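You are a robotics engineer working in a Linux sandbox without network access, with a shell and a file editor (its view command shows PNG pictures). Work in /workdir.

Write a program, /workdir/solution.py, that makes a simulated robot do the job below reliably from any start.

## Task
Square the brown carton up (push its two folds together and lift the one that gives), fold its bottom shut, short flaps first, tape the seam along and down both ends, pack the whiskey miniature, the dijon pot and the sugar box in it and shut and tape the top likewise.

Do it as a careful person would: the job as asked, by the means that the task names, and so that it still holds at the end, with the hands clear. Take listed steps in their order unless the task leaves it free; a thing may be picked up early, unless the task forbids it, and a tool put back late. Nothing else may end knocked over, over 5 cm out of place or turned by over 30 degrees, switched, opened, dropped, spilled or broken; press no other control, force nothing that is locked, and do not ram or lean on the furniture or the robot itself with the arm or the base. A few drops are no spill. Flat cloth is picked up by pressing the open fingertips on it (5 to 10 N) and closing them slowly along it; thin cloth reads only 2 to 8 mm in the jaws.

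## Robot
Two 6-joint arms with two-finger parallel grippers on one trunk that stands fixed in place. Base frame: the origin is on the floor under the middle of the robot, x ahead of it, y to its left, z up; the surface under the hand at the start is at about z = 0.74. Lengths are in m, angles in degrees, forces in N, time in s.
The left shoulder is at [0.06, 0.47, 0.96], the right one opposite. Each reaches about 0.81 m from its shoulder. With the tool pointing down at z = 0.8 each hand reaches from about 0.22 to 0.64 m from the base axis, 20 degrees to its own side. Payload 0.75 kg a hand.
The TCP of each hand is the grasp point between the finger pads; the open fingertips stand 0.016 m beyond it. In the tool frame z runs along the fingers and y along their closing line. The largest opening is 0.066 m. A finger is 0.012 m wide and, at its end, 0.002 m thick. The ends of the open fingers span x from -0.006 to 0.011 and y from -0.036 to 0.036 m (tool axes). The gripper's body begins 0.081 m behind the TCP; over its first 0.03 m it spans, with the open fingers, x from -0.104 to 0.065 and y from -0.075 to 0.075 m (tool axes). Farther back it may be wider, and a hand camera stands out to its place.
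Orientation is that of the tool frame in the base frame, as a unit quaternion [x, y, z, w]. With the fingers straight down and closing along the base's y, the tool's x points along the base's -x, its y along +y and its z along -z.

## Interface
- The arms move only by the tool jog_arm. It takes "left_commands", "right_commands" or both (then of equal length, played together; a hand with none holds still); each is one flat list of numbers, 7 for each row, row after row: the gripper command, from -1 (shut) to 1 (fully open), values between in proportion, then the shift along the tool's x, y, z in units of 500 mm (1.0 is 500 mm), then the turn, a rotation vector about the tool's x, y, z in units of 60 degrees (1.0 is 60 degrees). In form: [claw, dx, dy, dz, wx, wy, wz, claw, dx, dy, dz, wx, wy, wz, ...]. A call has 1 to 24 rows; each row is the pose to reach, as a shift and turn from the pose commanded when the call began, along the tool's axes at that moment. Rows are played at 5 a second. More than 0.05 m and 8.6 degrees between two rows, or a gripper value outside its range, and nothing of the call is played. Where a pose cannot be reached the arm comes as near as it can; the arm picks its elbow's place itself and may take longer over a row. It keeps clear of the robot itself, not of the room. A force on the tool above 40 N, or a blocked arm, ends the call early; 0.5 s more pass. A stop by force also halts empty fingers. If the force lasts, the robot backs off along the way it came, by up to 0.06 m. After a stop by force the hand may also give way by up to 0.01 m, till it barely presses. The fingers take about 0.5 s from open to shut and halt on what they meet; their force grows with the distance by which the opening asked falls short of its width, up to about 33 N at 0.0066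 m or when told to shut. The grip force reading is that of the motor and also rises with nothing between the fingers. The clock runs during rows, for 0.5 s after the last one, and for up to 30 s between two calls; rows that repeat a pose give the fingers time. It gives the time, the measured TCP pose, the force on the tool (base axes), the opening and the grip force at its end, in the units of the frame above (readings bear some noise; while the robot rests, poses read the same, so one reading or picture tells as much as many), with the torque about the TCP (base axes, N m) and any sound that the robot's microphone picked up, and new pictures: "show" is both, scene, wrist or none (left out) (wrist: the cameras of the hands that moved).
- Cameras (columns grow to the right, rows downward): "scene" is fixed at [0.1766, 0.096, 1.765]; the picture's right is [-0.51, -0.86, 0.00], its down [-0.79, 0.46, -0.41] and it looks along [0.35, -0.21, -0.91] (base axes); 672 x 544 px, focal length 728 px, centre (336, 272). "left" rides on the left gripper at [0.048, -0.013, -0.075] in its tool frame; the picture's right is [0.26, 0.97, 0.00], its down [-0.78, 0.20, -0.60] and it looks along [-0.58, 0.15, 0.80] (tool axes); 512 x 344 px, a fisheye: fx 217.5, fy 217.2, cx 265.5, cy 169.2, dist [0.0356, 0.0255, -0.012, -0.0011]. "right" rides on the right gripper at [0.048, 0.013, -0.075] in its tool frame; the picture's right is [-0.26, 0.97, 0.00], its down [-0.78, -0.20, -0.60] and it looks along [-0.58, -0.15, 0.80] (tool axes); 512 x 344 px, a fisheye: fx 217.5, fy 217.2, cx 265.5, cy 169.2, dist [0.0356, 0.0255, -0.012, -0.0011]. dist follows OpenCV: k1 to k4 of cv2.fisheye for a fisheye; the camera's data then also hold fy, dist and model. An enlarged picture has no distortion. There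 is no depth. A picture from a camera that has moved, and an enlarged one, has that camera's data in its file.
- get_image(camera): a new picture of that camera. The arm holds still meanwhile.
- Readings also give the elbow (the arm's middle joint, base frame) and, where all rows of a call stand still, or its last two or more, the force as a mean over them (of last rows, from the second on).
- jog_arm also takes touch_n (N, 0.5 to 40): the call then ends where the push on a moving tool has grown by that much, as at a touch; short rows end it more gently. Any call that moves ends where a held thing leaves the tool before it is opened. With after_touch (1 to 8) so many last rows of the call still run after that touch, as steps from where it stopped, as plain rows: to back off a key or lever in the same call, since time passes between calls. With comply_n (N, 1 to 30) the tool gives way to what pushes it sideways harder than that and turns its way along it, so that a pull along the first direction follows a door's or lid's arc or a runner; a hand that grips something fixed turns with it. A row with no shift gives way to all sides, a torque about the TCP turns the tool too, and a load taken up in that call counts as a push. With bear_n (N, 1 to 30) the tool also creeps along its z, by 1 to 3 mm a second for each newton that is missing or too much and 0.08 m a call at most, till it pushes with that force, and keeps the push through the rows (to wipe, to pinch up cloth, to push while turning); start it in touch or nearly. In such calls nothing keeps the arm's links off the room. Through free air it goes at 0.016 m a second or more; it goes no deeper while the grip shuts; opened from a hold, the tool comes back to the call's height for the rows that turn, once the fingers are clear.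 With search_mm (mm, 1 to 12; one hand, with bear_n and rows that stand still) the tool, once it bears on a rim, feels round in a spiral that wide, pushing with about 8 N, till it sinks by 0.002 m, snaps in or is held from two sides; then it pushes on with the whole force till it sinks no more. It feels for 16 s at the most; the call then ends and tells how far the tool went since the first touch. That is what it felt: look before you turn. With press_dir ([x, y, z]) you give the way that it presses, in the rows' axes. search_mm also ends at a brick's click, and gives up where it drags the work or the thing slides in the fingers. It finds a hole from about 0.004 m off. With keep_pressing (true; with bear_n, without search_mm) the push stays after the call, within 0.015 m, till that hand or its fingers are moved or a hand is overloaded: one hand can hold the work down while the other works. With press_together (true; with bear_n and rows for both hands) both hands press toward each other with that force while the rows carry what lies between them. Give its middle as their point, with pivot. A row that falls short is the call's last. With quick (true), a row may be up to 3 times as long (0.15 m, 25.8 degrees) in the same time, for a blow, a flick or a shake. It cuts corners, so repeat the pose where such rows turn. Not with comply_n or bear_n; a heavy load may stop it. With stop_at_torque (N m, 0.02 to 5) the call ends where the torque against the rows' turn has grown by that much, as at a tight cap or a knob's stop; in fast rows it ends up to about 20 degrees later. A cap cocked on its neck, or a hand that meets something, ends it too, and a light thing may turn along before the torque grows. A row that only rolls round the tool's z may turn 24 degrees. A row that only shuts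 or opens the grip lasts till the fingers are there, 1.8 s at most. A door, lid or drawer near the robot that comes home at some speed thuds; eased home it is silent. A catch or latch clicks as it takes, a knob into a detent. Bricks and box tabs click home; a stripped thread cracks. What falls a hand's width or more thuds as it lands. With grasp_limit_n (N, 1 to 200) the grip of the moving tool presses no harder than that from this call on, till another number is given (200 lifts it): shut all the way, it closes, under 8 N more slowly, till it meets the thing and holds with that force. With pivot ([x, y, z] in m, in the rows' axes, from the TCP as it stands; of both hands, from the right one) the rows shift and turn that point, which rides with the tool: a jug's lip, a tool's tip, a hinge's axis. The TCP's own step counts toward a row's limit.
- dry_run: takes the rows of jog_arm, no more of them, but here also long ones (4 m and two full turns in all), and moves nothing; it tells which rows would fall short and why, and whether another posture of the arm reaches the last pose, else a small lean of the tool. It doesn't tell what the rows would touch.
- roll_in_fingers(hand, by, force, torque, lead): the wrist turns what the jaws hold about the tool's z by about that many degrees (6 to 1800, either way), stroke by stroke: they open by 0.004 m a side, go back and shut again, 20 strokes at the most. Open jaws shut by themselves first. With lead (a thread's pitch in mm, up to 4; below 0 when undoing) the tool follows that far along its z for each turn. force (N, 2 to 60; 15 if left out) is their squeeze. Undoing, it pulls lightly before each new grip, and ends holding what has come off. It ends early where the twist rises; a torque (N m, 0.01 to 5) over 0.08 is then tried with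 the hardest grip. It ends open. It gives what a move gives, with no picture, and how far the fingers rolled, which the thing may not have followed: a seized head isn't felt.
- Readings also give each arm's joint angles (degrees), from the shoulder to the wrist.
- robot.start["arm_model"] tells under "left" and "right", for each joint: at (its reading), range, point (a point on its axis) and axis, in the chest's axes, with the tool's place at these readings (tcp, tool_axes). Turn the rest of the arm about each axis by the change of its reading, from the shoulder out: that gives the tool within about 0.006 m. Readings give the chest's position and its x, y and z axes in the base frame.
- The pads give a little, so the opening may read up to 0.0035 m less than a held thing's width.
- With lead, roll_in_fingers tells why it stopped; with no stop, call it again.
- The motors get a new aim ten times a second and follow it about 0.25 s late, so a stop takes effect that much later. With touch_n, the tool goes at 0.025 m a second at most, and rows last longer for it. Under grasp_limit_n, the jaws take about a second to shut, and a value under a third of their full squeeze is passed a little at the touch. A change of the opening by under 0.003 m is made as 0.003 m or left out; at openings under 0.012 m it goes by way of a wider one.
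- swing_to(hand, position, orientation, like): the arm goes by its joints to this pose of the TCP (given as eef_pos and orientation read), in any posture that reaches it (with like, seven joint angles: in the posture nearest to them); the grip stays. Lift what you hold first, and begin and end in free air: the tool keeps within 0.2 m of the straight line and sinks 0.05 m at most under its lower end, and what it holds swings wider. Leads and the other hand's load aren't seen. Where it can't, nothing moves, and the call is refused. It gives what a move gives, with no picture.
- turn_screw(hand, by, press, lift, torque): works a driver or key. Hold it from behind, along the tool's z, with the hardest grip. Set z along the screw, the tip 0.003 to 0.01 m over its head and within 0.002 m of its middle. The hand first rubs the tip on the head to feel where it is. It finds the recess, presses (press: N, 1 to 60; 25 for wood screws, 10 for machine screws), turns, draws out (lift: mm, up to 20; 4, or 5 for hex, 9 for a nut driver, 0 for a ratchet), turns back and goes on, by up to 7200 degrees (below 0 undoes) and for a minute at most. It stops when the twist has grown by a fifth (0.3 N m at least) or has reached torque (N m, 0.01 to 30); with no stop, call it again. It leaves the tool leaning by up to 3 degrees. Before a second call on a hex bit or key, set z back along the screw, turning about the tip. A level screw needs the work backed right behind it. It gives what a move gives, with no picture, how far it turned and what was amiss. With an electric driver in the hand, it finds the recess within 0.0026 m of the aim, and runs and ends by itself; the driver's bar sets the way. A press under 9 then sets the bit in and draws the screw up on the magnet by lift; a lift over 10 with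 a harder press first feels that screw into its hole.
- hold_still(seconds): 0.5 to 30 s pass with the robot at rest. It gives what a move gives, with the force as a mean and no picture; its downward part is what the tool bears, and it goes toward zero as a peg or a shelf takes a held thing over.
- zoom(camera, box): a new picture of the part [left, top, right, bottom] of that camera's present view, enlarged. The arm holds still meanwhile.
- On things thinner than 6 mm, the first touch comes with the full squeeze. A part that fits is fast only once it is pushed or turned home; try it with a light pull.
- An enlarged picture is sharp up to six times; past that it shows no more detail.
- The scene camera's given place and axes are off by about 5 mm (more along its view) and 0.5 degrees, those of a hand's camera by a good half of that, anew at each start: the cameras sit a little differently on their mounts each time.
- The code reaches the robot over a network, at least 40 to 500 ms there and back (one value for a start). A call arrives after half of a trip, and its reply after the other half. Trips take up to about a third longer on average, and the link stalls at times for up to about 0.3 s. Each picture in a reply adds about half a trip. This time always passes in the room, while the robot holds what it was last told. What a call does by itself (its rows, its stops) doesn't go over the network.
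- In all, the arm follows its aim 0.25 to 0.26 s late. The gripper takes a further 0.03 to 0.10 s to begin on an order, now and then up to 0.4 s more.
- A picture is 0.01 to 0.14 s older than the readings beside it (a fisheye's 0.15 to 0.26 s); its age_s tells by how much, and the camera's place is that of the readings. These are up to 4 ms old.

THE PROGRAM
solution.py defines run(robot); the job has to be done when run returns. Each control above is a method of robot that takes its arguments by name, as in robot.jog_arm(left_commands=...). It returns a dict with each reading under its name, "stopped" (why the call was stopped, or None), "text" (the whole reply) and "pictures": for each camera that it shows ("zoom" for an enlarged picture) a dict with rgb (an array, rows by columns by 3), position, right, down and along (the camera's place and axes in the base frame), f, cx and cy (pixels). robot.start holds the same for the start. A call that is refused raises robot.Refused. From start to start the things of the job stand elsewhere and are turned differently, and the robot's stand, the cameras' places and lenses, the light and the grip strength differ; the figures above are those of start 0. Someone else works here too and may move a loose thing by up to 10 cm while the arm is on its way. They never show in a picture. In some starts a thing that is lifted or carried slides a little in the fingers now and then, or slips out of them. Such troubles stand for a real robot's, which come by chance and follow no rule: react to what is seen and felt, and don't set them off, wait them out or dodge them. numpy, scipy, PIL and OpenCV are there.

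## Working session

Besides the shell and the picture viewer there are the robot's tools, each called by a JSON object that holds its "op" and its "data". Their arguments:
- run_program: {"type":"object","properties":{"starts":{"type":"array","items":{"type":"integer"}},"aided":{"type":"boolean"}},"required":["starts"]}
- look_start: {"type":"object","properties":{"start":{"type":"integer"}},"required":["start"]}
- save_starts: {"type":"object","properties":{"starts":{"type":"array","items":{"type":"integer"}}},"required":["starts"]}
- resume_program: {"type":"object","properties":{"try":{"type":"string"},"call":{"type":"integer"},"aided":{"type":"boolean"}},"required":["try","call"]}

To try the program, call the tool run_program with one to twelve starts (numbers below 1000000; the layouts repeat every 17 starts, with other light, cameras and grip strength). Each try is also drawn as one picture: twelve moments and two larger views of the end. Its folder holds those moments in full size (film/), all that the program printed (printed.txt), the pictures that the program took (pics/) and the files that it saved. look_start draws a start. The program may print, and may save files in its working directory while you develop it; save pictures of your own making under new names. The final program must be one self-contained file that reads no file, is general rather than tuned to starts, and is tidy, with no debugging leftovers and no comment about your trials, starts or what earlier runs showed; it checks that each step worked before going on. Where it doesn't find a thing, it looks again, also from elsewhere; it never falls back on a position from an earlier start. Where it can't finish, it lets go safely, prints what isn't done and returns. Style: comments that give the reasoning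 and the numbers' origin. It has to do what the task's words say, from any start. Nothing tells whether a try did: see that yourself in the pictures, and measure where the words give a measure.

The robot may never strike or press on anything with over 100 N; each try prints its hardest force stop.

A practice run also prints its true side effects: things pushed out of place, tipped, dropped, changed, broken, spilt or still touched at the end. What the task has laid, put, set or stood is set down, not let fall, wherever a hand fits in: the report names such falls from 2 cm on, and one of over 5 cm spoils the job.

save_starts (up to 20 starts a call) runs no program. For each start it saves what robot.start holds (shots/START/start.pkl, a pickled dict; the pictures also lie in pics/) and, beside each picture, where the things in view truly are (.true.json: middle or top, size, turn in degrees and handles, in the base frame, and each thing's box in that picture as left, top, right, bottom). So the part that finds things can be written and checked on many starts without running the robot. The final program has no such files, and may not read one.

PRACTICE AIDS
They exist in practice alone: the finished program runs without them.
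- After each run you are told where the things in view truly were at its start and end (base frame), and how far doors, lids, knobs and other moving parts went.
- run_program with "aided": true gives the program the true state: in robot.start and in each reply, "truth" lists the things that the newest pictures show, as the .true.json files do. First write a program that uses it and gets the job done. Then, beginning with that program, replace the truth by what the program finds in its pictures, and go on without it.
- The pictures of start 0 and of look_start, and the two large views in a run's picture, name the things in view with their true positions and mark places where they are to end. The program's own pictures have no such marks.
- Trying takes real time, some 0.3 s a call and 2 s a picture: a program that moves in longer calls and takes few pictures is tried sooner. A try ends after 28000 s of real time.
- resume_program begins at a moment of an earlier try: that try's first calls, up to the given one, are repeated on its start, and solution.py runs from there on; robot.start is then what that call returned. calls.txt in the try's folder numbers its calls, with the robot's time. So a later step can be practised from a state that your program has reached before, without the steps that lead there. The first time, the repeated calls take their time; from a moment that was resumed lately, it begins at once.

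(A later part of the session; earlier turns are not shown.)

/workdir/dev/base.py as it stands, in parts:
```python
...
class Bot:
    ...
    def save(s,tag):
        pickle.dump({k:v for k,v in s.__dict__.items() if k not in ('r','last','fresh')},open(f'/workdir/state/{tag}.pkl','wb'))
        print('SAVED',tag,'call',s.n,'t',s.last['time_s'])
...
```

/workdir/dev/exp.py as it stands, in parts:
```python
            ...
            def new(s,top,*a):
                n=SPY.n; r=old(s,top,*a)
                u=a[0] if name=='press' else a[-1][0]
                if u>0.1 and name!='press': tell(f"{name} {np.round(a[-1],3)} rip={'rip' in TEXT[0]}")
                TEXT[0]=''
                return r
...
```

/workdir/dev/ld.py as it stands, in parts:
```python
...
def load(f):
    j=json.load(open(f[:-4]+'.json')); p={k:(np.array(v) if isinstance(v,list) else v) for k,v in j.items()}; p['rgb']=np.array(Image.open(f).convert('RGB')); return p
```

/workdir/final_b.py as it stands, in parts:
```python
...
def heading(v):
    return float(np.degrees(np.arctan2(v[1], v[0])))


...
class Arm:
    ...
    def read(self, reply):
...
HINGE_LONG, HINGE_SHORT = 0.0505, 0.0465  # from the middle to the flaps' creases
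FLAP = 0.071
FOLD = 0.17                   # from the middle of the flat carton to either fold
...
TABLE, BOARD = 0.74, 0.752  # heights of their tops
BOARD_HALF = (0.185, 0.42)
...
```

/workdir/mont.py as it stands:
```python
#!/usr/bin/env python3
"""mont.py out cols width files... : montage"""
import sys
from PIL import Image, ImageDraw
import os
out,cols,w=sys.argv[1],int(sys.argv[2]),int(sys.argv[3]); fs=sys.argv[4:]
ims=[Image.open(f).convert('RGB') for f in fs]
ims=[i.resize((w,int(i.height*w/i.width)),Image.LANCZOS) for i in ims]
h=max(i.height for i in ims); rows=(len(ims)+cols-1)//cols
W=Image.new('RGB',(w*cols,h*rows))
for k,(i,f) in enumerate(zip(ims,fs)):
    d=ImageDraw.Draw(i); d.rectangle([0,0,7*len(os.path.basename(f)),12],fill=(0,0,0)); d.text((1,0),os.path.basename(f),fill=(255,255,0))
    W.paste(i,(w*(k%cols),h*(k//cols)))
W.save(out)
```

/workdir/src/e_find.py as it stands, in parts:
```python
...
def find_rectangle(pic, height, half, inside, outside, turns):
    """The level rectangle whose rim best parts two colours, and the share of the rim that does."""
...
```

```bash
cd /workdir; cut -c1-260 runs/151_start227/log.txt | grep -v "inspect" | head -90; cat src/f_sight.py
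```

```text
  TROUBLE the hands' cameras do not agree on where the carton is Traceback (most recent call last):
  File "solution.py", line 2333, in attempt
    step()
    ~~~~^^
  File "solution.py", line 1162, in calibrate
    raise Trouble("the hands' cameras do not agree on where the carton is")
<run_path>.Trouble: the hands' cameras do not agree on where the carton is
 # 279
D0#448 t=668
  confirm dijon 0.92 # 474
  confirm whisk 0.61 # 500
  confirm sugar 0.97 # 531
D1#553 t=855
  press 0.4 [-2. -3. 16.] # 568
  drag [ -7. -11.   6.] [3. 1. 3.] # 569
  drag [-3. -8.  5.] [5. 1. 3.] # 570
  drag [ 9.  8. -5.] [4. 2. 3.] # 571
  press 0.0 [-5. -7. 17.] # 592
  drag [ 9.  8. -1.] [3. 3. 9.] # 593
  drag [10.  5. -1.] [3. 4. 9.] # 594
  drag [ 6.  4. -1.] [2. 4. 9.] # 595
  zero -7.0 [-8.  7.  7.] # 626
  zero -4.0 [-9. -3. 11.] # 629
  set [np.float64(-4.8), np.float64(-2.1)] [np.float64(1.5), np.float64(8.0)] # 639
  touch [np.float64(0.8), np.float64(7.8)] 16 -6 # 640
  lift 9 -1.2 [-9. 20. 10.] [ -0. -14.  -6.] # 641
  lift 14 -2.8 [-8. 19. 10.] [  0. -14.  -6.] # 642
  lift 19 -5.5 [-8. 18. 10.] [ -1. -14.  -6.] # 643
  lift 24 -8.8 [-6. 17.  9.] [ -1. -14.  -4.] # 644
  lift 29 -12.4 [-6. 18.  9.] [ -3. -12.  -2.] # 645
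  up # 647 true [ 0.374 -0.065  0.846] yaw 88.9 err [  7. -41. -95.] -89.8 backB=0 backT=0 backW=80 frontB=0 frontT=0 leftB=0 leftT=0 leftW=100 rightB=-0 rightT=-0 rightW=100
  up 11.0 [ 9. -8. -8.] [-7. -7.  2.] None # 647
  back # 649 true [ 0.373 -0.102  0.808] yaw 88.3 err [  8.  -5. -57.] -89.2 backB=0 backT=0 backW=131 frontT=0 leftB=0 leftT=0 leftW=49 rightB=-0 rightT=-0 rightW=49
  back [ 9. -8. -8.] [2. 1. 3.] None # 649
  straddle # 653 true [ 0.374 -0.1    0.811] yaw 88.3 err [  7.  -7. -60.] -89.2 backB=0 backT=0 backW=132 frontT=0 leftB=0 leftT=0 leftW=48 rightB=-0 rightT=-0 rightW=48
  straddle [ 6. -5. -7.] [-4. -2.  2.] 0.0203 None # 653
  up # 655 true [ 0.375 -0.066  0.826] yaw 88.3 err [  6. -40. -75.] -89.2 backB=0 backT=0 backW=95 frontB=0 frontT=0 leftB=0 leftT=0 leftW=85 rightB=-0 rightT=-0 rightW=85
  up [-6.  9.  6.] [ 0. -2.  0.] 0.0204 None # 655
  over # 658 true [ 0.377 -0.084  0.894] yaw 86.9 err [   4.  -23. -143.] -87.8 backB=0 backT=0 backW=45 frontB=0 frontT=0 leftB=0 leftT=0 leftW=135 rightB=-0 rightT=-0 rightW=135
  over [ 2.  8. -6.] [-1. -7.  5.] 0.0203 None # 658
  let go # 663 true [ 0.374 -0.063  0.826] yaw 88.6 err [  7. -43. -75.] -89.5 backB=0 backT=0 backW=91 frontB=0 frontT=0 leftB=0 leftT=0 leftW=89 rightB=-0 rightT=-0 rightW=89
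  None # 663
D2#679 t=1092
D3#705 t=1142
D4#726 t=1180
D5#749 t=1218
D6#769 t=1252
  fg 0.85 # 775
  gun 1.34 13 # 799
    move [ 0.136 -0.056 10.   ] rip=True # 804 true [134   2 -57] 11 twist -0 read [135   0 -55] 10 F [-9 -6 -6] T [ 0.06  0.22 -0.17] o 0.0217 box [-9 -4  0] q [30 37 74 93 74 57]
    roll [ 0.108 -0.054  8.    17.   ] rip=True # 806 true [106  -1 -56] 7 twist -2 read [ 69  -3 -46] -5 F [18  6 -7] T [ 0.04 -0.87  0.24] o 0.0241 box [-9 -4  0] q [31 33 82 95 72 68]
    roll [ 0.108 -0.054  8.    20.   ] rip=True # 808 true [106   0 -56] 7 twist -2 read [ 59  -2 -42] -7 F [18  7 -7] T [ 0.04 -1.    0.16] o 0.025 box [-9 -4  0] q [31 33 82 95 72 71]
  pry 20.0 -1.21 0.025 # 808
    roll [0.12 0.   6.  ] rip=True # 810 true [121   5  -6] 8 twist 0 read [119   0   2] 6 F [-14  -6  -6] T [-0.02  0.14 -0.34] o 0.0217 box [-9 -4  0] q [30 33 70 90 72 70]
  gun 1.07 -3 # 812
  settle 0.008 # 814 true [ -7   3 -15] [0 0 0] est [-8  0  0] [0 3 0] roller err [2 3 0] o 0.0217
  askew 0 # 821
  pry -17.0 0.9 0.027 # 825
  put [ 8. -1. -6.] # 835
  put [2. 1. 3.] 3 # 836
  t 0.88 # 851
  t 0.99 # 851
  t 1.04 # 851
  t 1.07 # 851
  t 1.08 # 851
  t 1.07 # 851
  t 1.02 # 851
  t 1.01 # 851
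  t 0.62 # 851
  t 0.49 # 851
  t 0.61 # 859
  t 0.38 # 859
is_taped True offset [-2.8 -0.5 -0.1  9.1 -2.  -0.8] top [ 0.364 -0.057  0.926]
D7#860 t=1454
D8#884 t=1506
D9#946 t=1625
  confirm sugar 0.95 # 986
  confirm sugar 0.81 # 1003
  confirm whisk 0.7 # 1025
  confirm whisk 0.85 # 1043
  confirm dijon 0.87 # 1067
  [stop] 1074 stopped in row 5 (left hand): the held thing left the tool; the commanded pose is now the measured one
  confirm dijon 0.85 # 1096
  confirm dijon 0.92 # 1114
D10#1122 t=1935
  hold [ 1. -0.  3.] # 1175
  hold [ 2. -3.  6.] # 1176
  hold [ 1. -3.  8.] # 1177
D11#1214 t=2110
  fg 0.84 # 1221


class Sight:
    """Where the carton is, and how far off the cameras and the arms' readings are.

    The readings of the joints are off by constant angles and each camera sits a
    little askew. Every picture of the carton tells something about all of
    these, so they are estimated together in one Kalman filter.
    """

    SLOTS = {'scene': 6, 'left': 12, 'right': 24}  # after the carton's six; a hand has mount, then joints
    # The outline of the open fingertips, as the left camera sees it on the plane of their ends (tool x, y).
    FINGERS = [[(0.001, -0.0545), (0.007, -0.0383), (0.007, -0.0336), (-0.0025, -0.0335), (-0.02, -0.0397)],
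               [(0.003, 0.0545), (0.0073, 0.0368), (0.007, 0.033), (-0.0025, 0.0333), (-0.02, 0.045)]]

    def __init__(self, rig):
        self.rig = rig
        self.arms = {arm.name: arm for arm in rig.arms}
        self.mount = {camera: np.eye(4) for camera in self.SLOTS}
        self.eye = np.array(rig.robot.start['pictures']['scene']['position'])
        self.carton = np.eye(4)
        # The spreads follow the robot's description, with room for its worse cases.
        hand = [0.003] * 3 + [0.35] * 3 + [1.2, 0.7, 0.8, 3.5, 2.5, 2.5]
        self.cov = np.diag(np.square([0] * 6 + [0.007] * 3 + [0.6] * 3 + hand + hand))

    def expect(self, T, shift_by, turn_by):
        """The carton has been moved to about T, give or take these along and about the base's axes."""
        self.carton = T
        self.cov[:6], self.cov[:, :6] = 0, 0
        self.cov[:6, :6] = np.diag(np.square([*shift_by, *turn_by]))

    def picture(self, camera):
        """A new picture, with the camera put where it truly is."""
        pic = self.rig.call('get_image', camera=camera)['pictures'][camera]
        pic = {**pic, **{key: np.array(pic[key]) for key in ('position', 'right', 'down', 'along')}}
        arm = self.arms.get(camera)
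        return self.corrected({'camera': camera, 'raw': pic, **({'q': arm.q, 'reading': arm.reading} if arm else {})})

    def corrected(self, pic):
        T, arm = self.mount[pic['camera']], self.arms.get(pic['camera'])
        if arm:
            pic = {**pic, 'chain': arm.chain(pic['q'] + arm.offset)}
            T = pic['chain'][0] @ T @ inv(pic['reading'])
        return {**pic, **moved(pic['raw'], T)}

    def effects(self, pic):
        """How each unknown shifts and turns the carton as this picture shows it."""
        tool, *joints = pic.get('chain', (np.eye(4), [], []))
        axes = tool[:3, :3].T
        hinges = [(axis, pic['position']) for axis in axes] + list(zip(*joints))
        columns = [[*axis, 0, 0, 0] for axis in axes]
        columns += [[*np.radians(np.cross(axis, self.carton[:3, 3] - point)), *axis] for axis, point in hinges]
        H = np.eye(6, len(self.cov))
        first = self.SLOTS[pic['camera']]
        H[:, first:first + len(columns)] = -np.transpose(columns)
        return H

    def learn_mount(self, pic):
        """The open fingertips are in every picture of a hand's camera and show how it sits."""
        arm, first = self.arms[pic['camera']], self.SLOTS[pic['camera']]
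        lines = [(np.array([*a, FINGERTIP]), np.array([*b, FINGERTIP]))
                 for outline in np.multiply(self.FINGERS, [1, arm.out[1]]) for a, b in zip(outline, outline[1:])]
        along = [(a + t * (b - a), unit(b - a)) for a, b in lines for t in np.linspace(0.15, 0.85, 8)]
        points, tangents = np.transpose(along, (1, 0, 2))
        pic = self.corrected(pic)
        in_tool = moved(pic, inv(pic['chain'][0]))

        def model(x, _):
            return moved(in_tool, twist(x, CAMERA)), points, tangents, np.ones(len(points), bool)

        edges, spread = Edges(pic), np.array([0.003] * 3 + [0.05] * 3)
        x, quality = fit(edges, model, np.zeros(6), spread, 10)
        if quality > 0.7:
            # A turn of the camera looks like a shift at the fingertips; the filter sorts them out.
            H = np.zeros((3, len(self.cov)))
            H[:, first:first + 6] = np.hstack([np.eye(3), np.radians(np.cross(np.eye(3), FINGERTIP * Z - CAMERA)).T])
            noise = doubt(edges, model, x, spread)[:3, :3] + 0.0005**2 * np.eye(3)
            self.absorb(lambda: (x[:3], H), noise, rounds=1)

    def learn(self, pic, plates, shape=(), spread=()):
        """Fit the carton in a picture and take in the result.

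        plates(shape) gives its panels; the shape is fitted along, within its
        spread. False if the picture does not show the carton as expected.
        """
        pic = self.corrected(pic)
        if pic['camera'] in self.arms:
            # The offsets change a little with the posture, so older pictures count for less.
            joints = self.SLOTS[pic['camera']] + 6 + np.arange(6)
            self.cov[joints, joints] += 0.06**2
        H = self.effects(pic)
        floor = np.diag(np.square([0.001] * 3 + [0.3] * 3))  # what is left after a full calibration
        expected = H @ self.cov @ H.T + floor
        root = np.linalg.cholesky(expected)

        def shown(x):
            return twist(root @ x[:6], self.carton[:3, 3]) @ self.carton

        def model(x, hide):
            return (pic, *carton_wire(shown(x), plates(x[6:]), pic['position'] if hide else None))

        edges = Edges(pic, colours(pic)['brown'])
        spread = np.array([1.2] * 6 + list(spread))
        scale = pic['f'] / norm(self.carton[:3, 3] - pic['position'])
        blur = np.clip(1.2 * scale * np.sqrt(np.trace(expected[:3, :3])), 6, 30)
        x, quality = fit(edges, model, [0] * 6 + list(shape), spread, blur, tries=4 if blur > 20 else 2)
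        dbg(quality=quality)
        cov = doubt(edges, model, x, spread)
        seen, noise = root @ x[:6], root @ cov[:6, :6] @ root.T + floor
        # 35 is far out for the chi-square of six numbers.
        if quality < 0.45 or seen @ np.linalg.solve(expected + noise, seen) > 35:
            return False
        from_camera = inv(camera_pose(pic)) @ shown(x)

        def measure():
            now = self.corrected(pic)
            T = camera_pose(now) @ from_camera
            misfit = [*(T[:3, 3] - self.carton[:3, 3]), *rotvec(T[:3, :3] @ self.carton[:3, :3].T)]
            return np.array(misfit), self.effects(now)

        self.absorb(measure, noise)
        return True

    def agreement(self, views, T, plates):
        """How much of such a carton's outline lies on edges, less how much does not; views are (picture, edges)."""
        total = 0.0
        for pic, edges in views:
            pixels, tangents, _ = wire(lambda *_: (pic, *carton_wire(T, plates, pic['position'])), None)
            total += (edges.support(pixels, tangents, 2.5) - 0.45).sum()
        return total

    def search(self, pic, plates, near):
        """Look for the carton within 0.12 m of the pose near, at any slant; gives the match and the pose."""
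        edges, best = Edges(pic, colours(pic)['brown']), (-1.0, near)
        steps = np.mgrid[-0.12:0.121:0.004, -0.12:0.121:0.004, :1].reshape(3, -1).T
        for turn in range(-44, 45, 4):
            T = about(near, near[:3, 3], Z, turn)
            points, tangents, seen = carton_wire(T, plates, pic['position'])
            points, tangents = points[seen][::2], tangents[seen][::2]
            score = edges.support(project(pic, points + steps[:, None]),
                                  project(pic, points + 0.001 * tangents) - project(pic, points), 2.5).mean(1)
            best = max(best, (score.max(), shift(T, steps[score.argmax()])), key=lambda b: b[0])
        return best

    def absorb(self, measure, noise, rounds=3):
        """A Kalman update; it is repeated since a wrist can be off by more than a linear step."""
        total = np.zeros(len(self.cov))
        for _ in range(rounds):
            misfit, H = measure()
            gain = self.cov @ H.T @ np.linalg.inv(H @ self.cov @ H.T + noise)
            step = gain @ (misfit + H @ total) - total
            self.amend(step)
            total += step
        self.cov -= gain @ H @ self.cov
        self.cov = (self.cov + self.cov.T) / 2

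    def amend(self, d):
        self.carton = twist(d[:6], self.carton[:3, 3]) @ self.carton
        for camera, i in self.SLOTS.items():
            arm = self.arms.get(camera)
            middle = CAMERA if arm else self.eye
            self.mount[camera] = twist(d[i:i + 6], middle) @ self.mount[camera]
            if arm:
                # The arm stays where it is; only its goal is now known better.
                arm.offset = arm.offset + d[i + 6:i + 12]
                arm.goal_q = arm.goal_q + d[i + 6:i + 12]
                arm.goal = arm.chain(arm.goal_q)[0]
```

```bash
cd /workdir && for s in 217 218 219 220 221 222 223 224 225 226 227 228; do echo -n "$s: "; awk '$4=="get_image"{c++} c==40{print $1; exit}' runs/150_start$s/calls.txt | tr '\n' ' '; ls runs/150_start$s/pics | grep png | sort -n | head -45 | sed 's/_\(.\).*/\1/' | tr '\n' ' ' | cut -c1-230; echo; done
```

```text
217: 348 000l 000r 000s 006s 012l 020l 029l 038l 051r 060r 066r 074r 086s 094s 099s 106l 114l 137l 143l 148l 171l 177l 184l 207l 215s 234s 242l 243r 244s 289s 298l 299r 300s 324l 325r 326s 347l 348r 349s 367l 368r 369s 388l 389r 390s 

218: 339 000l 000r 000s 006s 016l 022l 032l 040l 052r 058r 066r 072r 080s 087s 094s 100l 108l 113l 127l 135l 158l 166l 172l 193l 198l 205l 225l 232s 247s 254l 255r 256s 305s 310l 311r 312s 335l 336r 337s 356l 357r 358s 380l 381r 382s 

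219: 356 000l 000r 000s 007s 015l 023l 033l 039l 052r 060r 065r 070r 082s 090s 098s 105l 112l 138l 144l 152l 176l 182l 189l 214l 222s 241s 248l 249r 250s 299s 308l 309r 310s 331l 332r 333s 350l 351r 352s 376l 377r 378s 398l 399r 400s 

220: 345 000l 000r 000s 005s 015l 021l 031l 037l 049r 054r 059r 064r 077s 085s 092s 101l 106l 133l 140l 145l 167l 175l 180l 208l 215s 232s 239l 240r 241s 287s 295l 296r 297s 318l 319r 320s 339l 340r 341s 365l 366r 367s 386l 387r 388s 

221: 360 000l 000r 000s 008s 014l 020l 026l 033l 045r 052r 060r 065r 077s 083s 090s 095l 100l 106l 114l 122l 147l 156l 178l 183l 189l 211l 219l 224l 251l 258s 278s 284l 285r 286s 335s 343l 344r 345s 369l 370r 371s 400l 401r 402s 423l 

222: 335 000l 000r 000s 005s 013l 018l 025l 034l 045r 050r 055r 061r 073s 080s 085s 091l 099l 123l 129l 135l 159l 164l 170l 196l 202s 223s 230l 231r 232s 284s 291l 292r 293s 313l 314r 315s 337l 338r 339s 357l 358r 359s 375l 376r 377s 

223: 334 000l 000r 000s 006s 012l 017l 024l 029l 040r 046r 053r 061r 071s 079s 087s 093l 098l 125l 131l 137l 159l 165l 173l 191l 197s 217s 222l 223r 224s 274s 282l 283r 284s 305l 306r 307s 328l 329r 330s 351l 352r 353s 373l 374r 375s 

224: 337 000l 000r 000s 008s 015l 023l 031l 038l 048r 054r 059r 065r 078s 084s 091s 097l 105l 125l 130l 138l 160l 165l 173l 197l 205s 225s 232l 233r 234s 283s 291l 292r 293s 315l 316r 317s 342l 343r 344s 359l 360r 361s 376l 378r 379s 

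225: 342 000l 000r 000s 007s 015l 022l 031l 040l 053r 058r 064r 069r 082s 089s 097s 102l 108l 131l 139l 146l 169l 174l 179l 198l 205s 226s 234l 235r 236s 286s 295l 296r 297s 315l 316r 317s 334l 335r 336s 362l 363r 364s 384l 385r 386s 

226: 350 000l 000r 000s 007s 012l 017l 023l 030l 041r 049r 056r 062r 075s 083s 091s 097l 104l 124l 132l 140l 160l 165l 171l 196l 204s 222s 230l 231r 232s 284s 291l 292r 293s 316l 317r 318s 340l 341r 342s 367l 368r 369s 389l 390r 391s 

227: 308 000l 000r 000s 008s 015r 028l 037l 045l 055l 062l 075r 080r 088r 095r 108s 115r 123s 131r 143l 151l 158l 166l 173l 186r 193r 199r 204r 217s 222r 234l 242s 247r 255s 259l 265l 272l 280l 301l 307l 313l 335l 342l 350l 372l 380s 

228: 344 000l 000r 000s 007s 014l 020l 030l 037l 050r 056r 062r 069r 083s 090s 096s 103l 109l 129l 137l 145l 167l 175l 181l 200l 207s 226s 232l 233r 234s 280s 288l 289r 290s 312l 313r 314s 335l 336r 337s 361l 362r 363s 383l 384r 385s 
```

```bash
cd /workdir && cat dev/ld.py; tail -32 runs/151_start227/log.txt | cut -c1-220; ls runs/151_start227/pics | grep png | sort -n | head -70 | sed 's/_\(.\).*/\1/' | tr '\n' ' '; cd runs/150_start227/pics; python3 /workdir/mont.py /workdir/v/a.png 5 320 008_scene.png 015_right.png 028_left.png 037_left.png 045_left.png 055_left.png 062_left.png 075_right.png 080_right.png 088_right.png 095_right.png 108_scene.png 115_right.png 143_left.png 151_left.png 158_left.png 166_left.png 173_left.png 186_right.png 222_right.png
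```

```text
import sys,glob,os,json
exec(open('/workdir/solution.py').read())
from PIL import Image
def job(k=-1,pat='*'):
    f=sorted(glob.glob('/workdir/state/job/'+pat),key=os.path.getmtime)[k]; print(f)
    return Unpick(open(f,'rb')).load()
def load(f):
    j=json.load(open(f[:-4]+'.json')); p={k:(np.array(v) if isinstance(v,list) else v) for k,v in j.items()}; p['rgb']=np.array(Image.open(f).convert('RGB')); return p
D11#1214 t=2110
  fg 0.84 # 1221
  gun 1.15 21 # 1247
    move [ 0.136 -0.056 10.   ] rip=True # 1252 true [135   3 -66] 10 twist -0 read [137  -2 -57] 10 F [13  8 -9] T [0.2  0.21 0.19] o 0.0217 box [-7 -5  1] q [30 45 77 98 78 46]
    roll [ 0.108 -0.054  8.    17.   ] rip=True # 1254 true [109   6 -65] 8 twist -3 read [ 67  -3 -48] -5 F [ 16   6 -11] T [ 0.26 -0.89  0.31] o 0.0246 box [-7 -5  1] q [ 31  40  86 101  77  56]
  pry 17.0 -1.1 0.0246 # 1254
    roll [0.12 0.   6.  ] rip=True # 1256 true [119   9 -15] 7 twist -0 read [118  -2  -2] 6 F [-13  -6  -2] T [-0.14  0.23 -0.42] o 0.0217 box [-7 -5  1] q [30 39 77 96 76 57]
  gun 1.07 -7 # 1261
  settle 0.015 # 1263 true [-13   3 -18] [0 1 0] est [-15   0   0] [0 5 0] roller err [ 3  6 -1] o 0.0217
  askew 0 # 1270
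  pry -23.0 1.09 0.0279 # 1276
  put [ 9. -2. -7.] # 1286
  put [2. 1. 2.] 0 # 1287
  inspect l0.69 r0.70 s0.55 skew -1 [88, 88, 75, 90] # 1297 true [ 0.352 -0.06   0.804] yaw 6.2 err [8. 4. 0.] 0.2 backT=90 backW=93 frontT=90 leftT=95 leftW=87 rightT=90 rightW=87
  t 1.02 # 1304
  t 1.03 # 1304
  t 1.11 # 1304
  t 1.1 # 1304
  t 1.09 # 1304
  t 1.01 # 1304
  t 1.01 # 1304
  t 0.96 # 1304
  t 0.54 # 1304
  t 0.43 # 1304
  t 0.22 # 1310
  t 0.18 # 1310
is_taped True offset [-2.9 -0.7 -0.1  9.2 -2.  -0.9] top [ 0.36  -0.056  0.857]
D12#1311 t=2317
  fg 0.85 # 1318
  gun off 29 0 # 1318
D13#1319 t=2334
D14#1325 t=2344
000l 000r 000s 008s 015r 030l 036l 045l 051l 059l 073r 081r 090r 096r 108s 114r 122s 127r 133l 141l 150l 158l 169r 175r 183r 187r 199s 203r 214l 221s 227r 239l 247l 252l 260l 267l 277r 281r 287r 291r 304s 309r 317l 329s 334r 340l 347l 352l 359l 370r 375r 381r 385r 395s 400r 406s 411r 418l 424l 433l 440l 451r 455r 459r 464r 477s 481r 487s 492r 499s 
```

View /workdir/v/a.png

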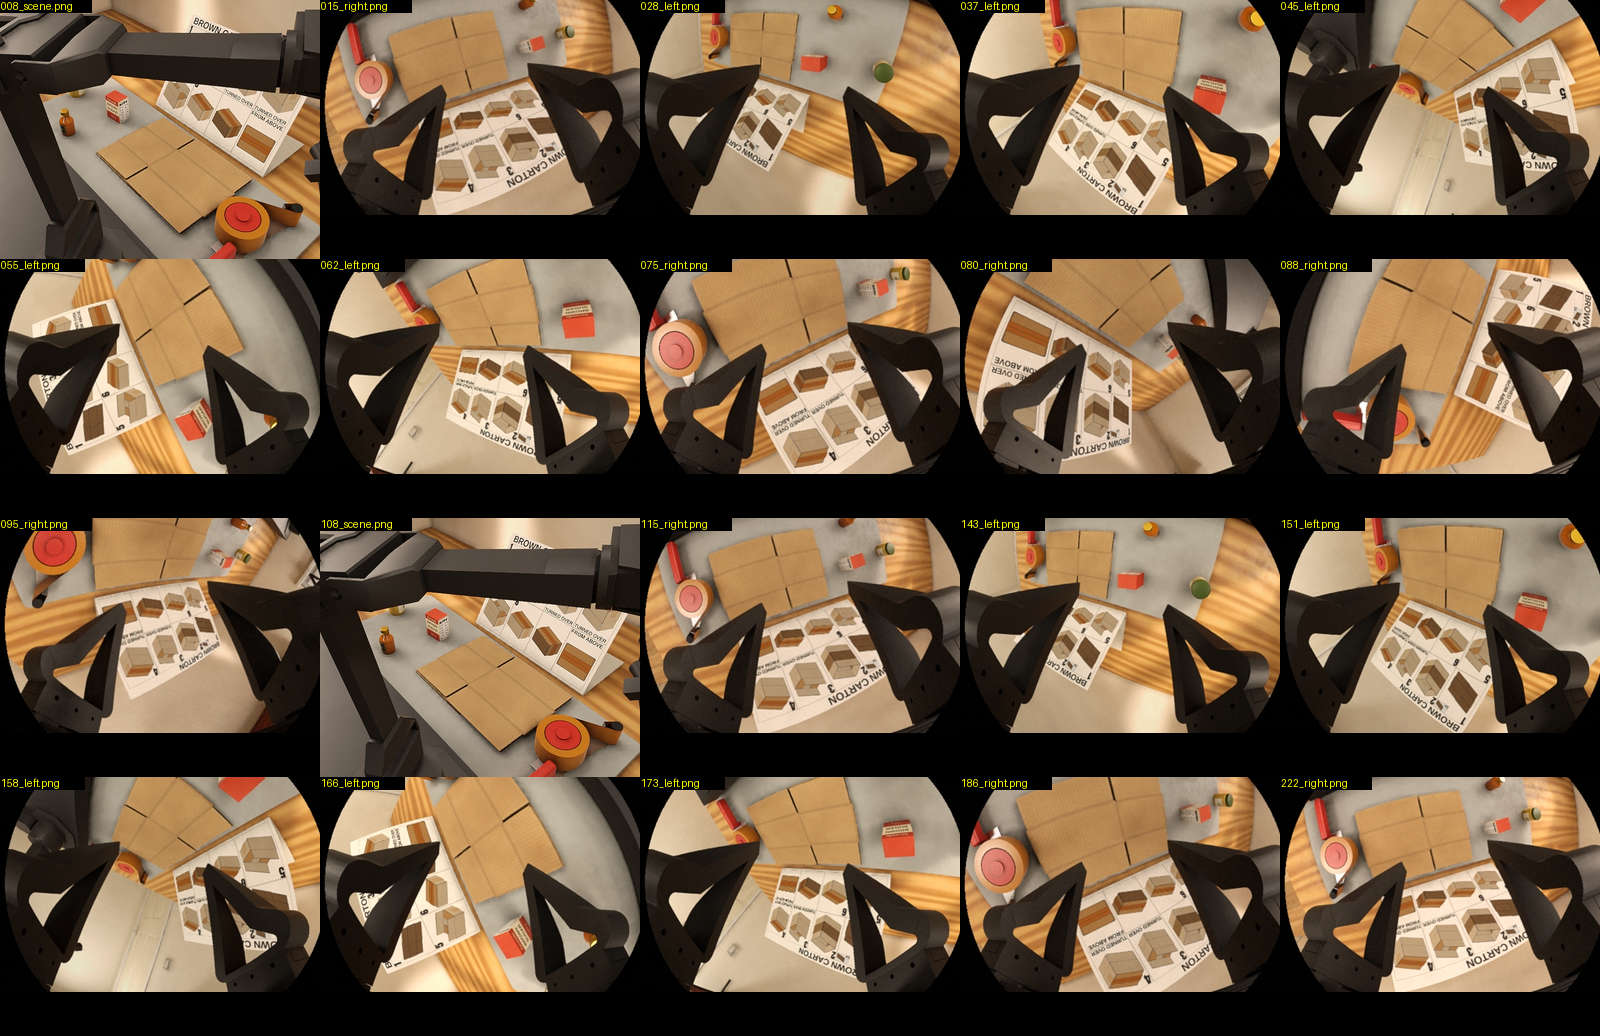

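```bash
cd /workdir && grep -n "def find_rectangle" -A48 src/e_find.py | cut -d- -f2- ; grep -n "def colours" -A28 src/*.py | cut -d- -f3-; cat > /tmp/t.py <<'E'
exec(open('/workdir/dev/ld.py').read())
for d in sorted(glob.glob('/workdir/runs/1[45][01]_start2*')):
    f=sorted(glob.glob(d+'/pics/*_scene.png'),key=lambda f:int(os.path.basename(f).split('_')[0]))[1]
    pic=load(f)
    board, on_rim = find_rectangle(pic, BOARD, BOARD_HALF, 'grey', 'brown', range(-6, 7, 2))
    flat, on_edge = find_rectangle(pic, BOARD + 0.008, (HINGE_LONG + FLAP, FOLD), 'brown', 'grey', range(-45, 46, 3))
    print(d[-12:],round(on_rim,2),round(on_edge,2),board[:2,3],flat[:2,3],round(heading(flat[:3,0])),pic['position'])
E
python3 /tmp/t.py
```

```text
23:def find_rectangle(pic, height, half, inside, outside, turns):
    """The level rectangle whose rim best parts two colours, and the share of the rim that does."""
    cell, band = 0.005, 0.025
    x, y = np.mgrid[0:1:cell, -1:0.8:cell]
    pixels = project(pic, np.dstack([x, y, np.full_like(x, height)])).astype(np.float32)
    masks = colours(pic)
    top_view = cv2.remap(masks[inside].astype(np.float32) - masks[outside], pixels, None, cv2.INTER_LINEAR)
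    n = int((np.hypot(*half) + band) / cell) + 1
    dx, dy = np.mgrid[-n:n + 1, -n:n + 1] * cell
    best = (-1.0, None)
    for turn in turns:
        beyond = np.maximum(np.abs(dx * cos(turn) + dy * sin(turn)) - half[0],
                            np.abs(dy * cos(turn) - dx * sin(turn)) - half[1])
        rim = (-np.sign(beyond) * (np.abs(beyond) < band)).astype(np.float32)
        score = cv2.filter2D(top_view, -1, rim / np.abs(rim).sum(), borderType=cv2.BORDER_CONSTANT)
        k = score.argmax()
        best = max(best, (score.flat[k], pose([x.flat[k], y.flat[k], height], rot(Z, turn))), key=lambda b: b[0])
    return best[1], best[0]


def blobs(pic, colour, height, least):
    """Patches of a colour, largest first, as (pixel, area in m2 if it lay at that height)."""
    mask = cv2.morphologyEx(colours(pic)[colour].astype(np.uint8), cv2.MORPH_CLOSE, np.ones((5, 5), np.uint8))
    _, _, stats, middles = cv2.connectedComponentsWithStats(mask)
    found = []
    for pixel, count in zip(middles[1:], stats[1:, cv2.CC_STAT_AREA]):
        area = count * (norm(on_plane(pic, pixel, height) - pic['position']) / pic['f'])**2
        if count > 12 and area > least:
            found.append((pixel, area))
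    return sorted(found, key=lambda f: -f[1])


def fit_solid(pic, edges, parts, T, spread, tries=1):
    """Refine a thing's pose; spread is for shifts along and turns about the base's axes."""
    def placed(x):
        return twist(x, T[:3, 3]) @ T

    def model(x, hide):
        return (pic, *solid_wire(placed(x), parts, pic['position'], hide))

    blur = max(3.0, 0.7 * spread[0] * pic['f'] / norm(T[:3, 3] - pic['position']))
    x, quality = fit(edges, model, np.zeros(6), spread, blur, tries)
    return placed(x), quality


def past_rim(board, p):
    """How far a place lies outside the board; below zero on it."""
    return (np.abs(put(inv(board), p))[:2] - BOARD_HALF).max()

src/e_find.py:7:def colours(pic):
    """Masks by colour. The measures are log(red/green) and log(green/blue), which shade leaves alone."""
    log = np.log(cv2.blur(pic['rgb'], (3, 3)).astype(np.float32) + 8)
    u, v, bright = log[..., 0] - log[..., 1], log[..., 1] - log[..., 2], log[..., 1]
    grey = (np.abs(u) < 0.22) & (np.abs(v) < 0.22) & (bright > 4.3)
    # Each camera has its own cast; what is nearly grey shows it.
    if grey.mean() > 0.02:
        u, v = u - np.median(u[grey]), v - np.median(v[grey])
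    lit = log.max(2) > 3.7
    return {'grey': (np.abs(u) < 0.09) & (np.abs(v) < 0.12) & (bright > 4.3),
            'brown': (u > 0.03) & (u < 0.6) & (v > 0.12) & lit,  # card, tape and, alas, wood
            'red': (u > 0.5) & (u - v > 0.25) & lit,
            'green': (u < -0.04) & (v > 0.17) & lit,
            'amber': (v > 0.85) & (u > 0.25) & lit}


def find_rectangle(pic, height, half, inside, outside, turns):
    """The level rectangle whose rim best parts two colours, and the share of the rim that does."""
    cell, band = 0.005, 0.025
    x, y = np.mgrid[0:1:cell, -1:0.8:cell]
    pixels = project(pic, np.dstack([x, y, np.full_like(x, height)])).astype(np.float32)
    masks = colours(pic)
    top_view = cv2.remap(masks[inside].astype(np.float32) - masks[outside], pixels, None, cv2.INTER_LINEAR)
    n = int((np.hypot(*half) + band) / cell) + 1
    dx, dy = np.mgrid[-n:n + 1, -n:n + 1] * cell
    best = (-1.0, None)
    for turn in turns:
        beyond = np.maximum(np.abs(dx * cos(turn) + dy * sin(turn)) - half[0],
                            np.abs(dy * cos(turn) - dx * sin(turn)) - half[1])
140_start200 0.68 0.89 [ 0.49 -0.18] [ 0.505 -0.19 ] -12 [ 0.349 -0.277  1.725]
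140_start201 0.62 0.9 [ 0.35  -0.315] [ 0.37 -0.34] 6 [ 0.152 -0.057  1.785]
140_start202 0.97 0.96 [ 0.395 -0.18 ] [ 0.37 -0.18] 0 [ 0.195 -0.106  1.725]
140_start203 0.43 0.91 [ 0.35  -0.255] [ 0.325 -0.26 ] 0 [ 0.027 -0.213  1.74 ]
140_start204 0.88 0.91 [ 0.5  -0.22] [ 0.475 -0.225] 0 [0.249 0.065 1.79 ]
140_start205 0.79 0.92 [ 0.45  -0.175] [ 0.445 -0.15 ] 12 [ 0.171 -0.036  1.784]
140_start206 0.64 0.98 [ 0.36  -0.155] [ 0.335 -0.155] 0 [ 0.152 -0.169  1.779]
140_start207 0.9 0.92 [ 0.46 -0.15] [ 0.435 -0.155] 0 [ 0.263 -0.117  1.758]
141_start208 0.82 0.88 [ 0.395 -0.11 ] [ 0.425 -0.135] 0 [0.241 0.062 1.756]
141_start209 0.96 0.97 [ 0.485 -0.11 ] [ 0.46 -0.11] 0 [ 0.297 -0.028  1.786]
141_start210 0.3 0.64 [ 0.4   -0.235] [ 0.4   -0.295] 0 [-0.058  0.262  1.603]
141_start211 0.87 0.98 [ 0.4   -0.265] [ 0.375 -0.265] 0 [ 0.129 -0.172  1.744]
141_start212 0.49 0.87 [ 0.34  -0.265] [ 0.32  -0.265] 0 [ 0.032 -0.017  1.736]
141_start213 0.95 0.96 [ 0.455 -0.225] [ 0.43  -0.225] 0 [0.214 0.089 1.766]
141_start214 0.75 0.93 [ 0.445 -0.205] [ 0.475 -0.145] 3 [0.231 0.22  1.727]
141_start215 0.57 0.95 [ 0.355 -0.205] [ 0.335 -0.205] 0 [ 0.135 -0.082  1.755]
141_start216 0.89 0.93 [ 0.5  -0.21] [ 0.48  -0.215] 0 [ 0.299 -0.099  1.759]
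150_start217 0.74 0.89 [ 0.5   -0.165] [ 0.51  -0.185] -9 [ 0.339 -0.277  1.723]
150_start218 0.28 0.73 [ 0.35 -0.31] [ 0.365 -0.335] 6 [ 0.021 -1.125  1.629]
150_start219 0.8 0.93 [ 0.4  -0.18] [ 0.375 -0.18 ] 0 [0.103 0.076 1.677]
150_start220 0.52 1.0 [ 0.34  -0.255] [ 0.315 -0.255] 0 [ 0.125 -0.266  1.759]
150_start221 0.89 0.93 [ 0.51 -0.22] [ 0.485 -0.22 ] 0 [ 0.315 -0.257  1.786]
150_start222 0.93 0.92 [ 0.445 -0.175] [ 0.44 -0.15] 12 [0.19  0.188 1.76 ]
150_start223 0.43 0.92 [ 0.335 -0.165] [ 0.315 -0.165] 0 [-0.042 -0.089  1.729]
150_start224 0.97 0.97 [ 0.455 -0.165] [ 0.43  -0.165] 0 [ 0.254 -0.143  1.756]
150_start225 0.95 0.86 [ 0.41 -0.12] [ 0.445 -0.145] 0 [0.061 0.179 2.06 ]
150_start226 0.9 0.95 [ 0.5   -0.105] [ 0.48  -0.105] 0 [0.228 0.031 1.772]
150_start227 0.2 0.62 [ 0.745 -0.065] [ 0.4  -0.31] 0 [-0.04  -0.772  1.408]
150_start228 0.84 0.96 [ 0.4  -0.26] [ 0.375 -0.265] 0 [ 0.095 -0.17   1.733]
151_start227 0.21 0.62 [ 0.745 -0.065] [ 0.4  -0.31] 0 [-0.04  -0.772  1.408]
```

{"op": "save_starts", "data": {"starts": [312,329,346,363,380,397,414,431,300,301,302,303,304,305,306,307,308,309,310,311]}}

```text
shots/312: start.pkl, pics/000_scene.true.json, pics/000_right.true.json, pics/000_left.true.json
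shots/329: start.pkl, pics/000_scene.true.json, pics/000_right.true.json, pics/000_left.true.json
shots/346: start.pkl, pics/000_scene.true.json, pics/000_right.true.json, pics/000_left.true.json
shots/363: start.pkl, pics/000_scene.true.json, pics/000_right.true.json, pics/000_left.true.json
shots/380: start.pkl, pics/000_scene.true.json, pics/000_right.true.json, pics/000_left.true.json
shots/397: start.pkl, pics/000_scene.true.json, pics/000_right.true.json, pics/000_left.true.json
shots/414: start.pkl, pics/000_scene.true.json, pics/000_right.true.json, pics/000_left.true.json
shots/431: start.pkl, pics/000_scene.true.json, pics/000_right.true.json, pics/000_left.true.json
shots/300: start.pkl, pics/000_scene.true.json, pics/000_right.true.json, pics/000_left.true.json
shots/301: start.pkl, pics/000_scene.true.json, pics/000_right.true.json, pics/000_left.true.json
shots/302: start.pkl, pics/000_scene.true.json, pics/000_right.true.json, pics/000_left.true.json
shots/303: start.pkl, pics/000_scene.true.json, pics/000_right.true.json, pics/000_left.true.json
shots/304: start.pkl, pics/000_scene.true.json, pics/000_right.true.json, pics/000_left.true.json
shots/305: start.pkl, pics/000_scene.true.json, pics/000_right.true.json, pics/000_left.true.json
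shots/306: start.pkl, pics/000_scene.true.json, pics/000_right.true.json, pics/000_left.true.json
shots/307: start.pkl, pics/000_scene.true.json, pics/000_right.true.json, pics/000_left.true.json
shots/308: start.pkl, pics/000_scene.true.json, pics/000_right.true.json, pics/000_left.true.json
shots/309: start.pkl, pics/000_scene.true.json, pics/000_right.true.json, pics/000_left.true.json
shots/310: start.pkl, pics/000_scene.true.json, pics/000_right.true.json, pics/000_left.true.json
shots/311: start.pkl, pics/000_scene.true.json, pics/000_right.true.json, pics/000_left.true.json
```

```bash
cd /workdir && grep -n "\.board\b\|overviews\|find_flat" src/*.py | cut -c1-170; sed -n 150,215p src/g_bench.py
```

```text
src/g_bench.py:17:        self.board = None
src/g_bench.py:42:        bx, by = self.board[:2, 3]
src/g_bench.py:62:    def overviews(self):
src/g_bench.py:71:    def find_flat(self):
src/g_bench.py:73:        for pic in self.overviews():
src/g_bench.py:79:                self.board = board
src/g_bench.py:86:            self.find_flat()
src/g_bench.py:96:            self.find_flat()
src/g_bench.py:103:                return self.find_flat()
src/h_goods.py:29:                T, quality = fit_good(pic, edges, good, pixel, self.bench.board)
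src/h_goods.py:152:                T = self.spot(name, pic, put(self.bench.board, [0, 0.35, 0.04]))
src/i_erect.py:23:        bench.find_flat()
src/i_erect.py:25:        way = bench.place(np.clip(-0.11, *bench.board[1, 3] + [0.1, 0.19]), BOARD) - bench.carton[:3, 3]
src/k_tape.py:21:        middle, board = self.MIDDLE, self.bench.board
src/k_tape.py:81:        bx, rim = self.bench.board[0, 3], self.bench.board[1, 3] - BOARD_HALF[1]
        arms = arms or self.arms
        for attempt in range(3):
            middle = self.carton[:3, 3] + 0.03 * Z
            self.rig.travel({arm: arm.viewing(middle, 0.16 * arm.out + (0.06 * attempt - 0.05) * X + 0.25 * Z)
                             for arm in arms}, dict.fromkeys(arms, OPEN))
            self.expect(self.sight.carton, 0.008 * (1 + attempt))
            pics = self.glance([arm.name for arm in arms] + ['scene'], swing=12)
            if sum(pic['camera'] != 'scene' for pic in pics) >= (len(arms) if attempt == 0 else 1):
                return self.measure(pics)
            pic = self.sight.picture(arms[0].name)
            if attempt == 0:
                self.rest(*arms)
                pic = self.sight.picture('scene')
            self.expect(self.sight.search(pic, self.plates(), self.carton)[1])
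        raise Trouble('the carton is not to be seen as it should be')

    def measure(self, pics):
        """Try each flap through its whole swing, and the skew, against the pictures."""
        views = [(pic, Edges(pic, colours(pic)['brown'])) for pic in map(self.sight.corrected, pics)]
        if not self.flat:
            shape = [self.skew, *self.upper.values()]
            for i, values in enumerate([self.skew + np.arange(-12, 13)] + [np.arange(-120, 131, 3)] * 4):
                if i in (1, 2) and min(shape[3:]) > 35:
                    continue  # the short flaps are under the long ones
                # Where the pictures tell little, what was expected decides.
                shape[i] = max(values, key=lambda v: self.sight.agreement(
                    views, self.sight.carton, self.plates(shape[:i] + [v] + shape[i + 1:])) - 0.05 * abs(v - shape[i]))
            self.skew, self.upper = shape[0], dict(zip(SIDE_OF, shape[1:]))
        return [pic for pic, _ in views]
```

```bash
cd /workdir && cat > /tmp/t.py <<'E'
import glob,json,numpy as np
from PIL import Image,ImageDraw
L=[]
for d in glob.glob('/workdir/shots/*'):
    try: j=json.load(open(d+'/pics/000_scene.json'))
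    except Exception: continue
    s=int(d.split('/')[-1]); L.append((j['along'][2],s,np.round(j['position'],2)))
for d in glob.glob('/workdir/runs/1[45][01]_start2*'):
    j=json.load(open(d+'/pics/000_scene.json')); L.append((j['along'][2],int(d[-3:]),np.round(j['position'],2)))
L.sort(key=lambda l:-l[0]); print(len(L))
for l in L[:22]: print(round(l[0],2),l[1],l[1]%17,l[2])
W=Image.new('RGB',(4*336,2*272))
for k,s in enumerate([312, 329, 346, 363, 380, 397, 414, 431]):
    im=Image.open(f'/workdir/shots/{s}/pics/000_scene.png').resize((336,272)); ImageDraw.Draw(im).text((2,2),str(s),fill=(255,255,0)); W.paste(im,(k%4*336,k//4*272))
W.save('/workdir/v/a.png')
E
python3 /tmp/t.py; sed -n 10,40p src/i_erect.py
```

```text
87
-0.64 227 6 [-0.04 -0.77  1.41]
-0.64 227 6 [-0.04 -0.77  1.41]
-0.64 218 14 [ 0.02 -1.12  1.63]
-0.65 13 13 [ 0.15 -0.68  1.44]
-0.7 306 0 [ 0.35 -0.77  1.44]
-0.73 346 6 [-0.3  -1.12  2.06]
-0.74 363 6 [-0.07  0.31  1.56]
-0.76 210 6 [-0.06  0.26  1.6 ]
-0.89 20 3 [0.15 0.14 1.71]
-0.9 214 10 [0.23 0.22 1.73]
-0.9 301 12 [0.2  0.1  1.72]
-0.91 14 14 [-0.01 -0.07  1.74]
-0.91 302 13 [-0.01  0.24  2.24]
-0.91 219 15 [0.1  0.08 1.68]
-0.91 311 5 [0.25 0.26 1.74]
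-0.91 0 0 [0.18 0.1  1.76]
-0.91 3 3 [0.08 0.02 1.7 ]
-0.92 18 1 [0.2  0.24 1.75]
-0.92 32 15 [-0.09 -0.19  2.  ]
-0.92 397 6 [-0.01 -0.15  1.74]
-0.92 312 6 [ 0.02 -0.3   1.74]
-0.92 11 11 [-0.04  0.14  2.05]
END_GAP, SIDE_GAP = LONG + CARD / 2 - 0.008, SHORT + CARD / 2 - 0.005
ROLL, ASKEW = 20, 20  # hands rolled by the first have joint travel left for a carton that is turned by the second


def slanted(arm, tilt):
    """Tool axes that point down and in from the arm's own side, closing along y."""
    return rot(X, -arm.out[1] * tilt) @ DOWN


def draw_in(bench):
    """Slide the flat carton, under a fingertip, to where both hands reach its folds."""
    rig, arm = bench.rig, bench.right
    for attempt in range(5):
        bench.find_flat()
        # The right hand has to clear the gun, and the left one needs board under it.
        way = bench.place(np.clip(-0.11, *bench.board[1, 3] + [0.1, 0.19]), BOARD) - bench.carton[:3, 3]
        if norm(way[:2]) < 0.03:
            return
        T = tip_at(put(bench.carton, [0, 0, 0.012]) + 0.03 * level(way), slanted(arm, 20))
        rig.travel({arm: shift(T, 0.02 * Z)}, {arm: SHUT}, Goods.LOW)
        # Aiming 11 mm too low presses with about 11 N; twice that away from the shoulder, where the tip digs in.
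        outward = max(0.0, level(way) @ level(T[:3, 3] - arm.shoulder))
        rig.go({arm: shift(T, -(0.011 - 0.006 * outward + 0.001 * attempt) * Z)}, step=0.006)
        dbg('press', round(outward, 1), arm.force.round())
        for _ in range(3):  # the dragging finger trails its command
            rig.by({arm: (T[:3, 3] + way - arm.pose[:3, 3]) * [1, 1, 0]}, step=0.015)
            dbg('drag', arm.force.round(), ((arm.pose - arm.goal)[:3, 3] * 1e3).round())
        rig.by({arm: 0.05 * Z})
    raise Trouble('the flat carton does not slide to the middle')
```

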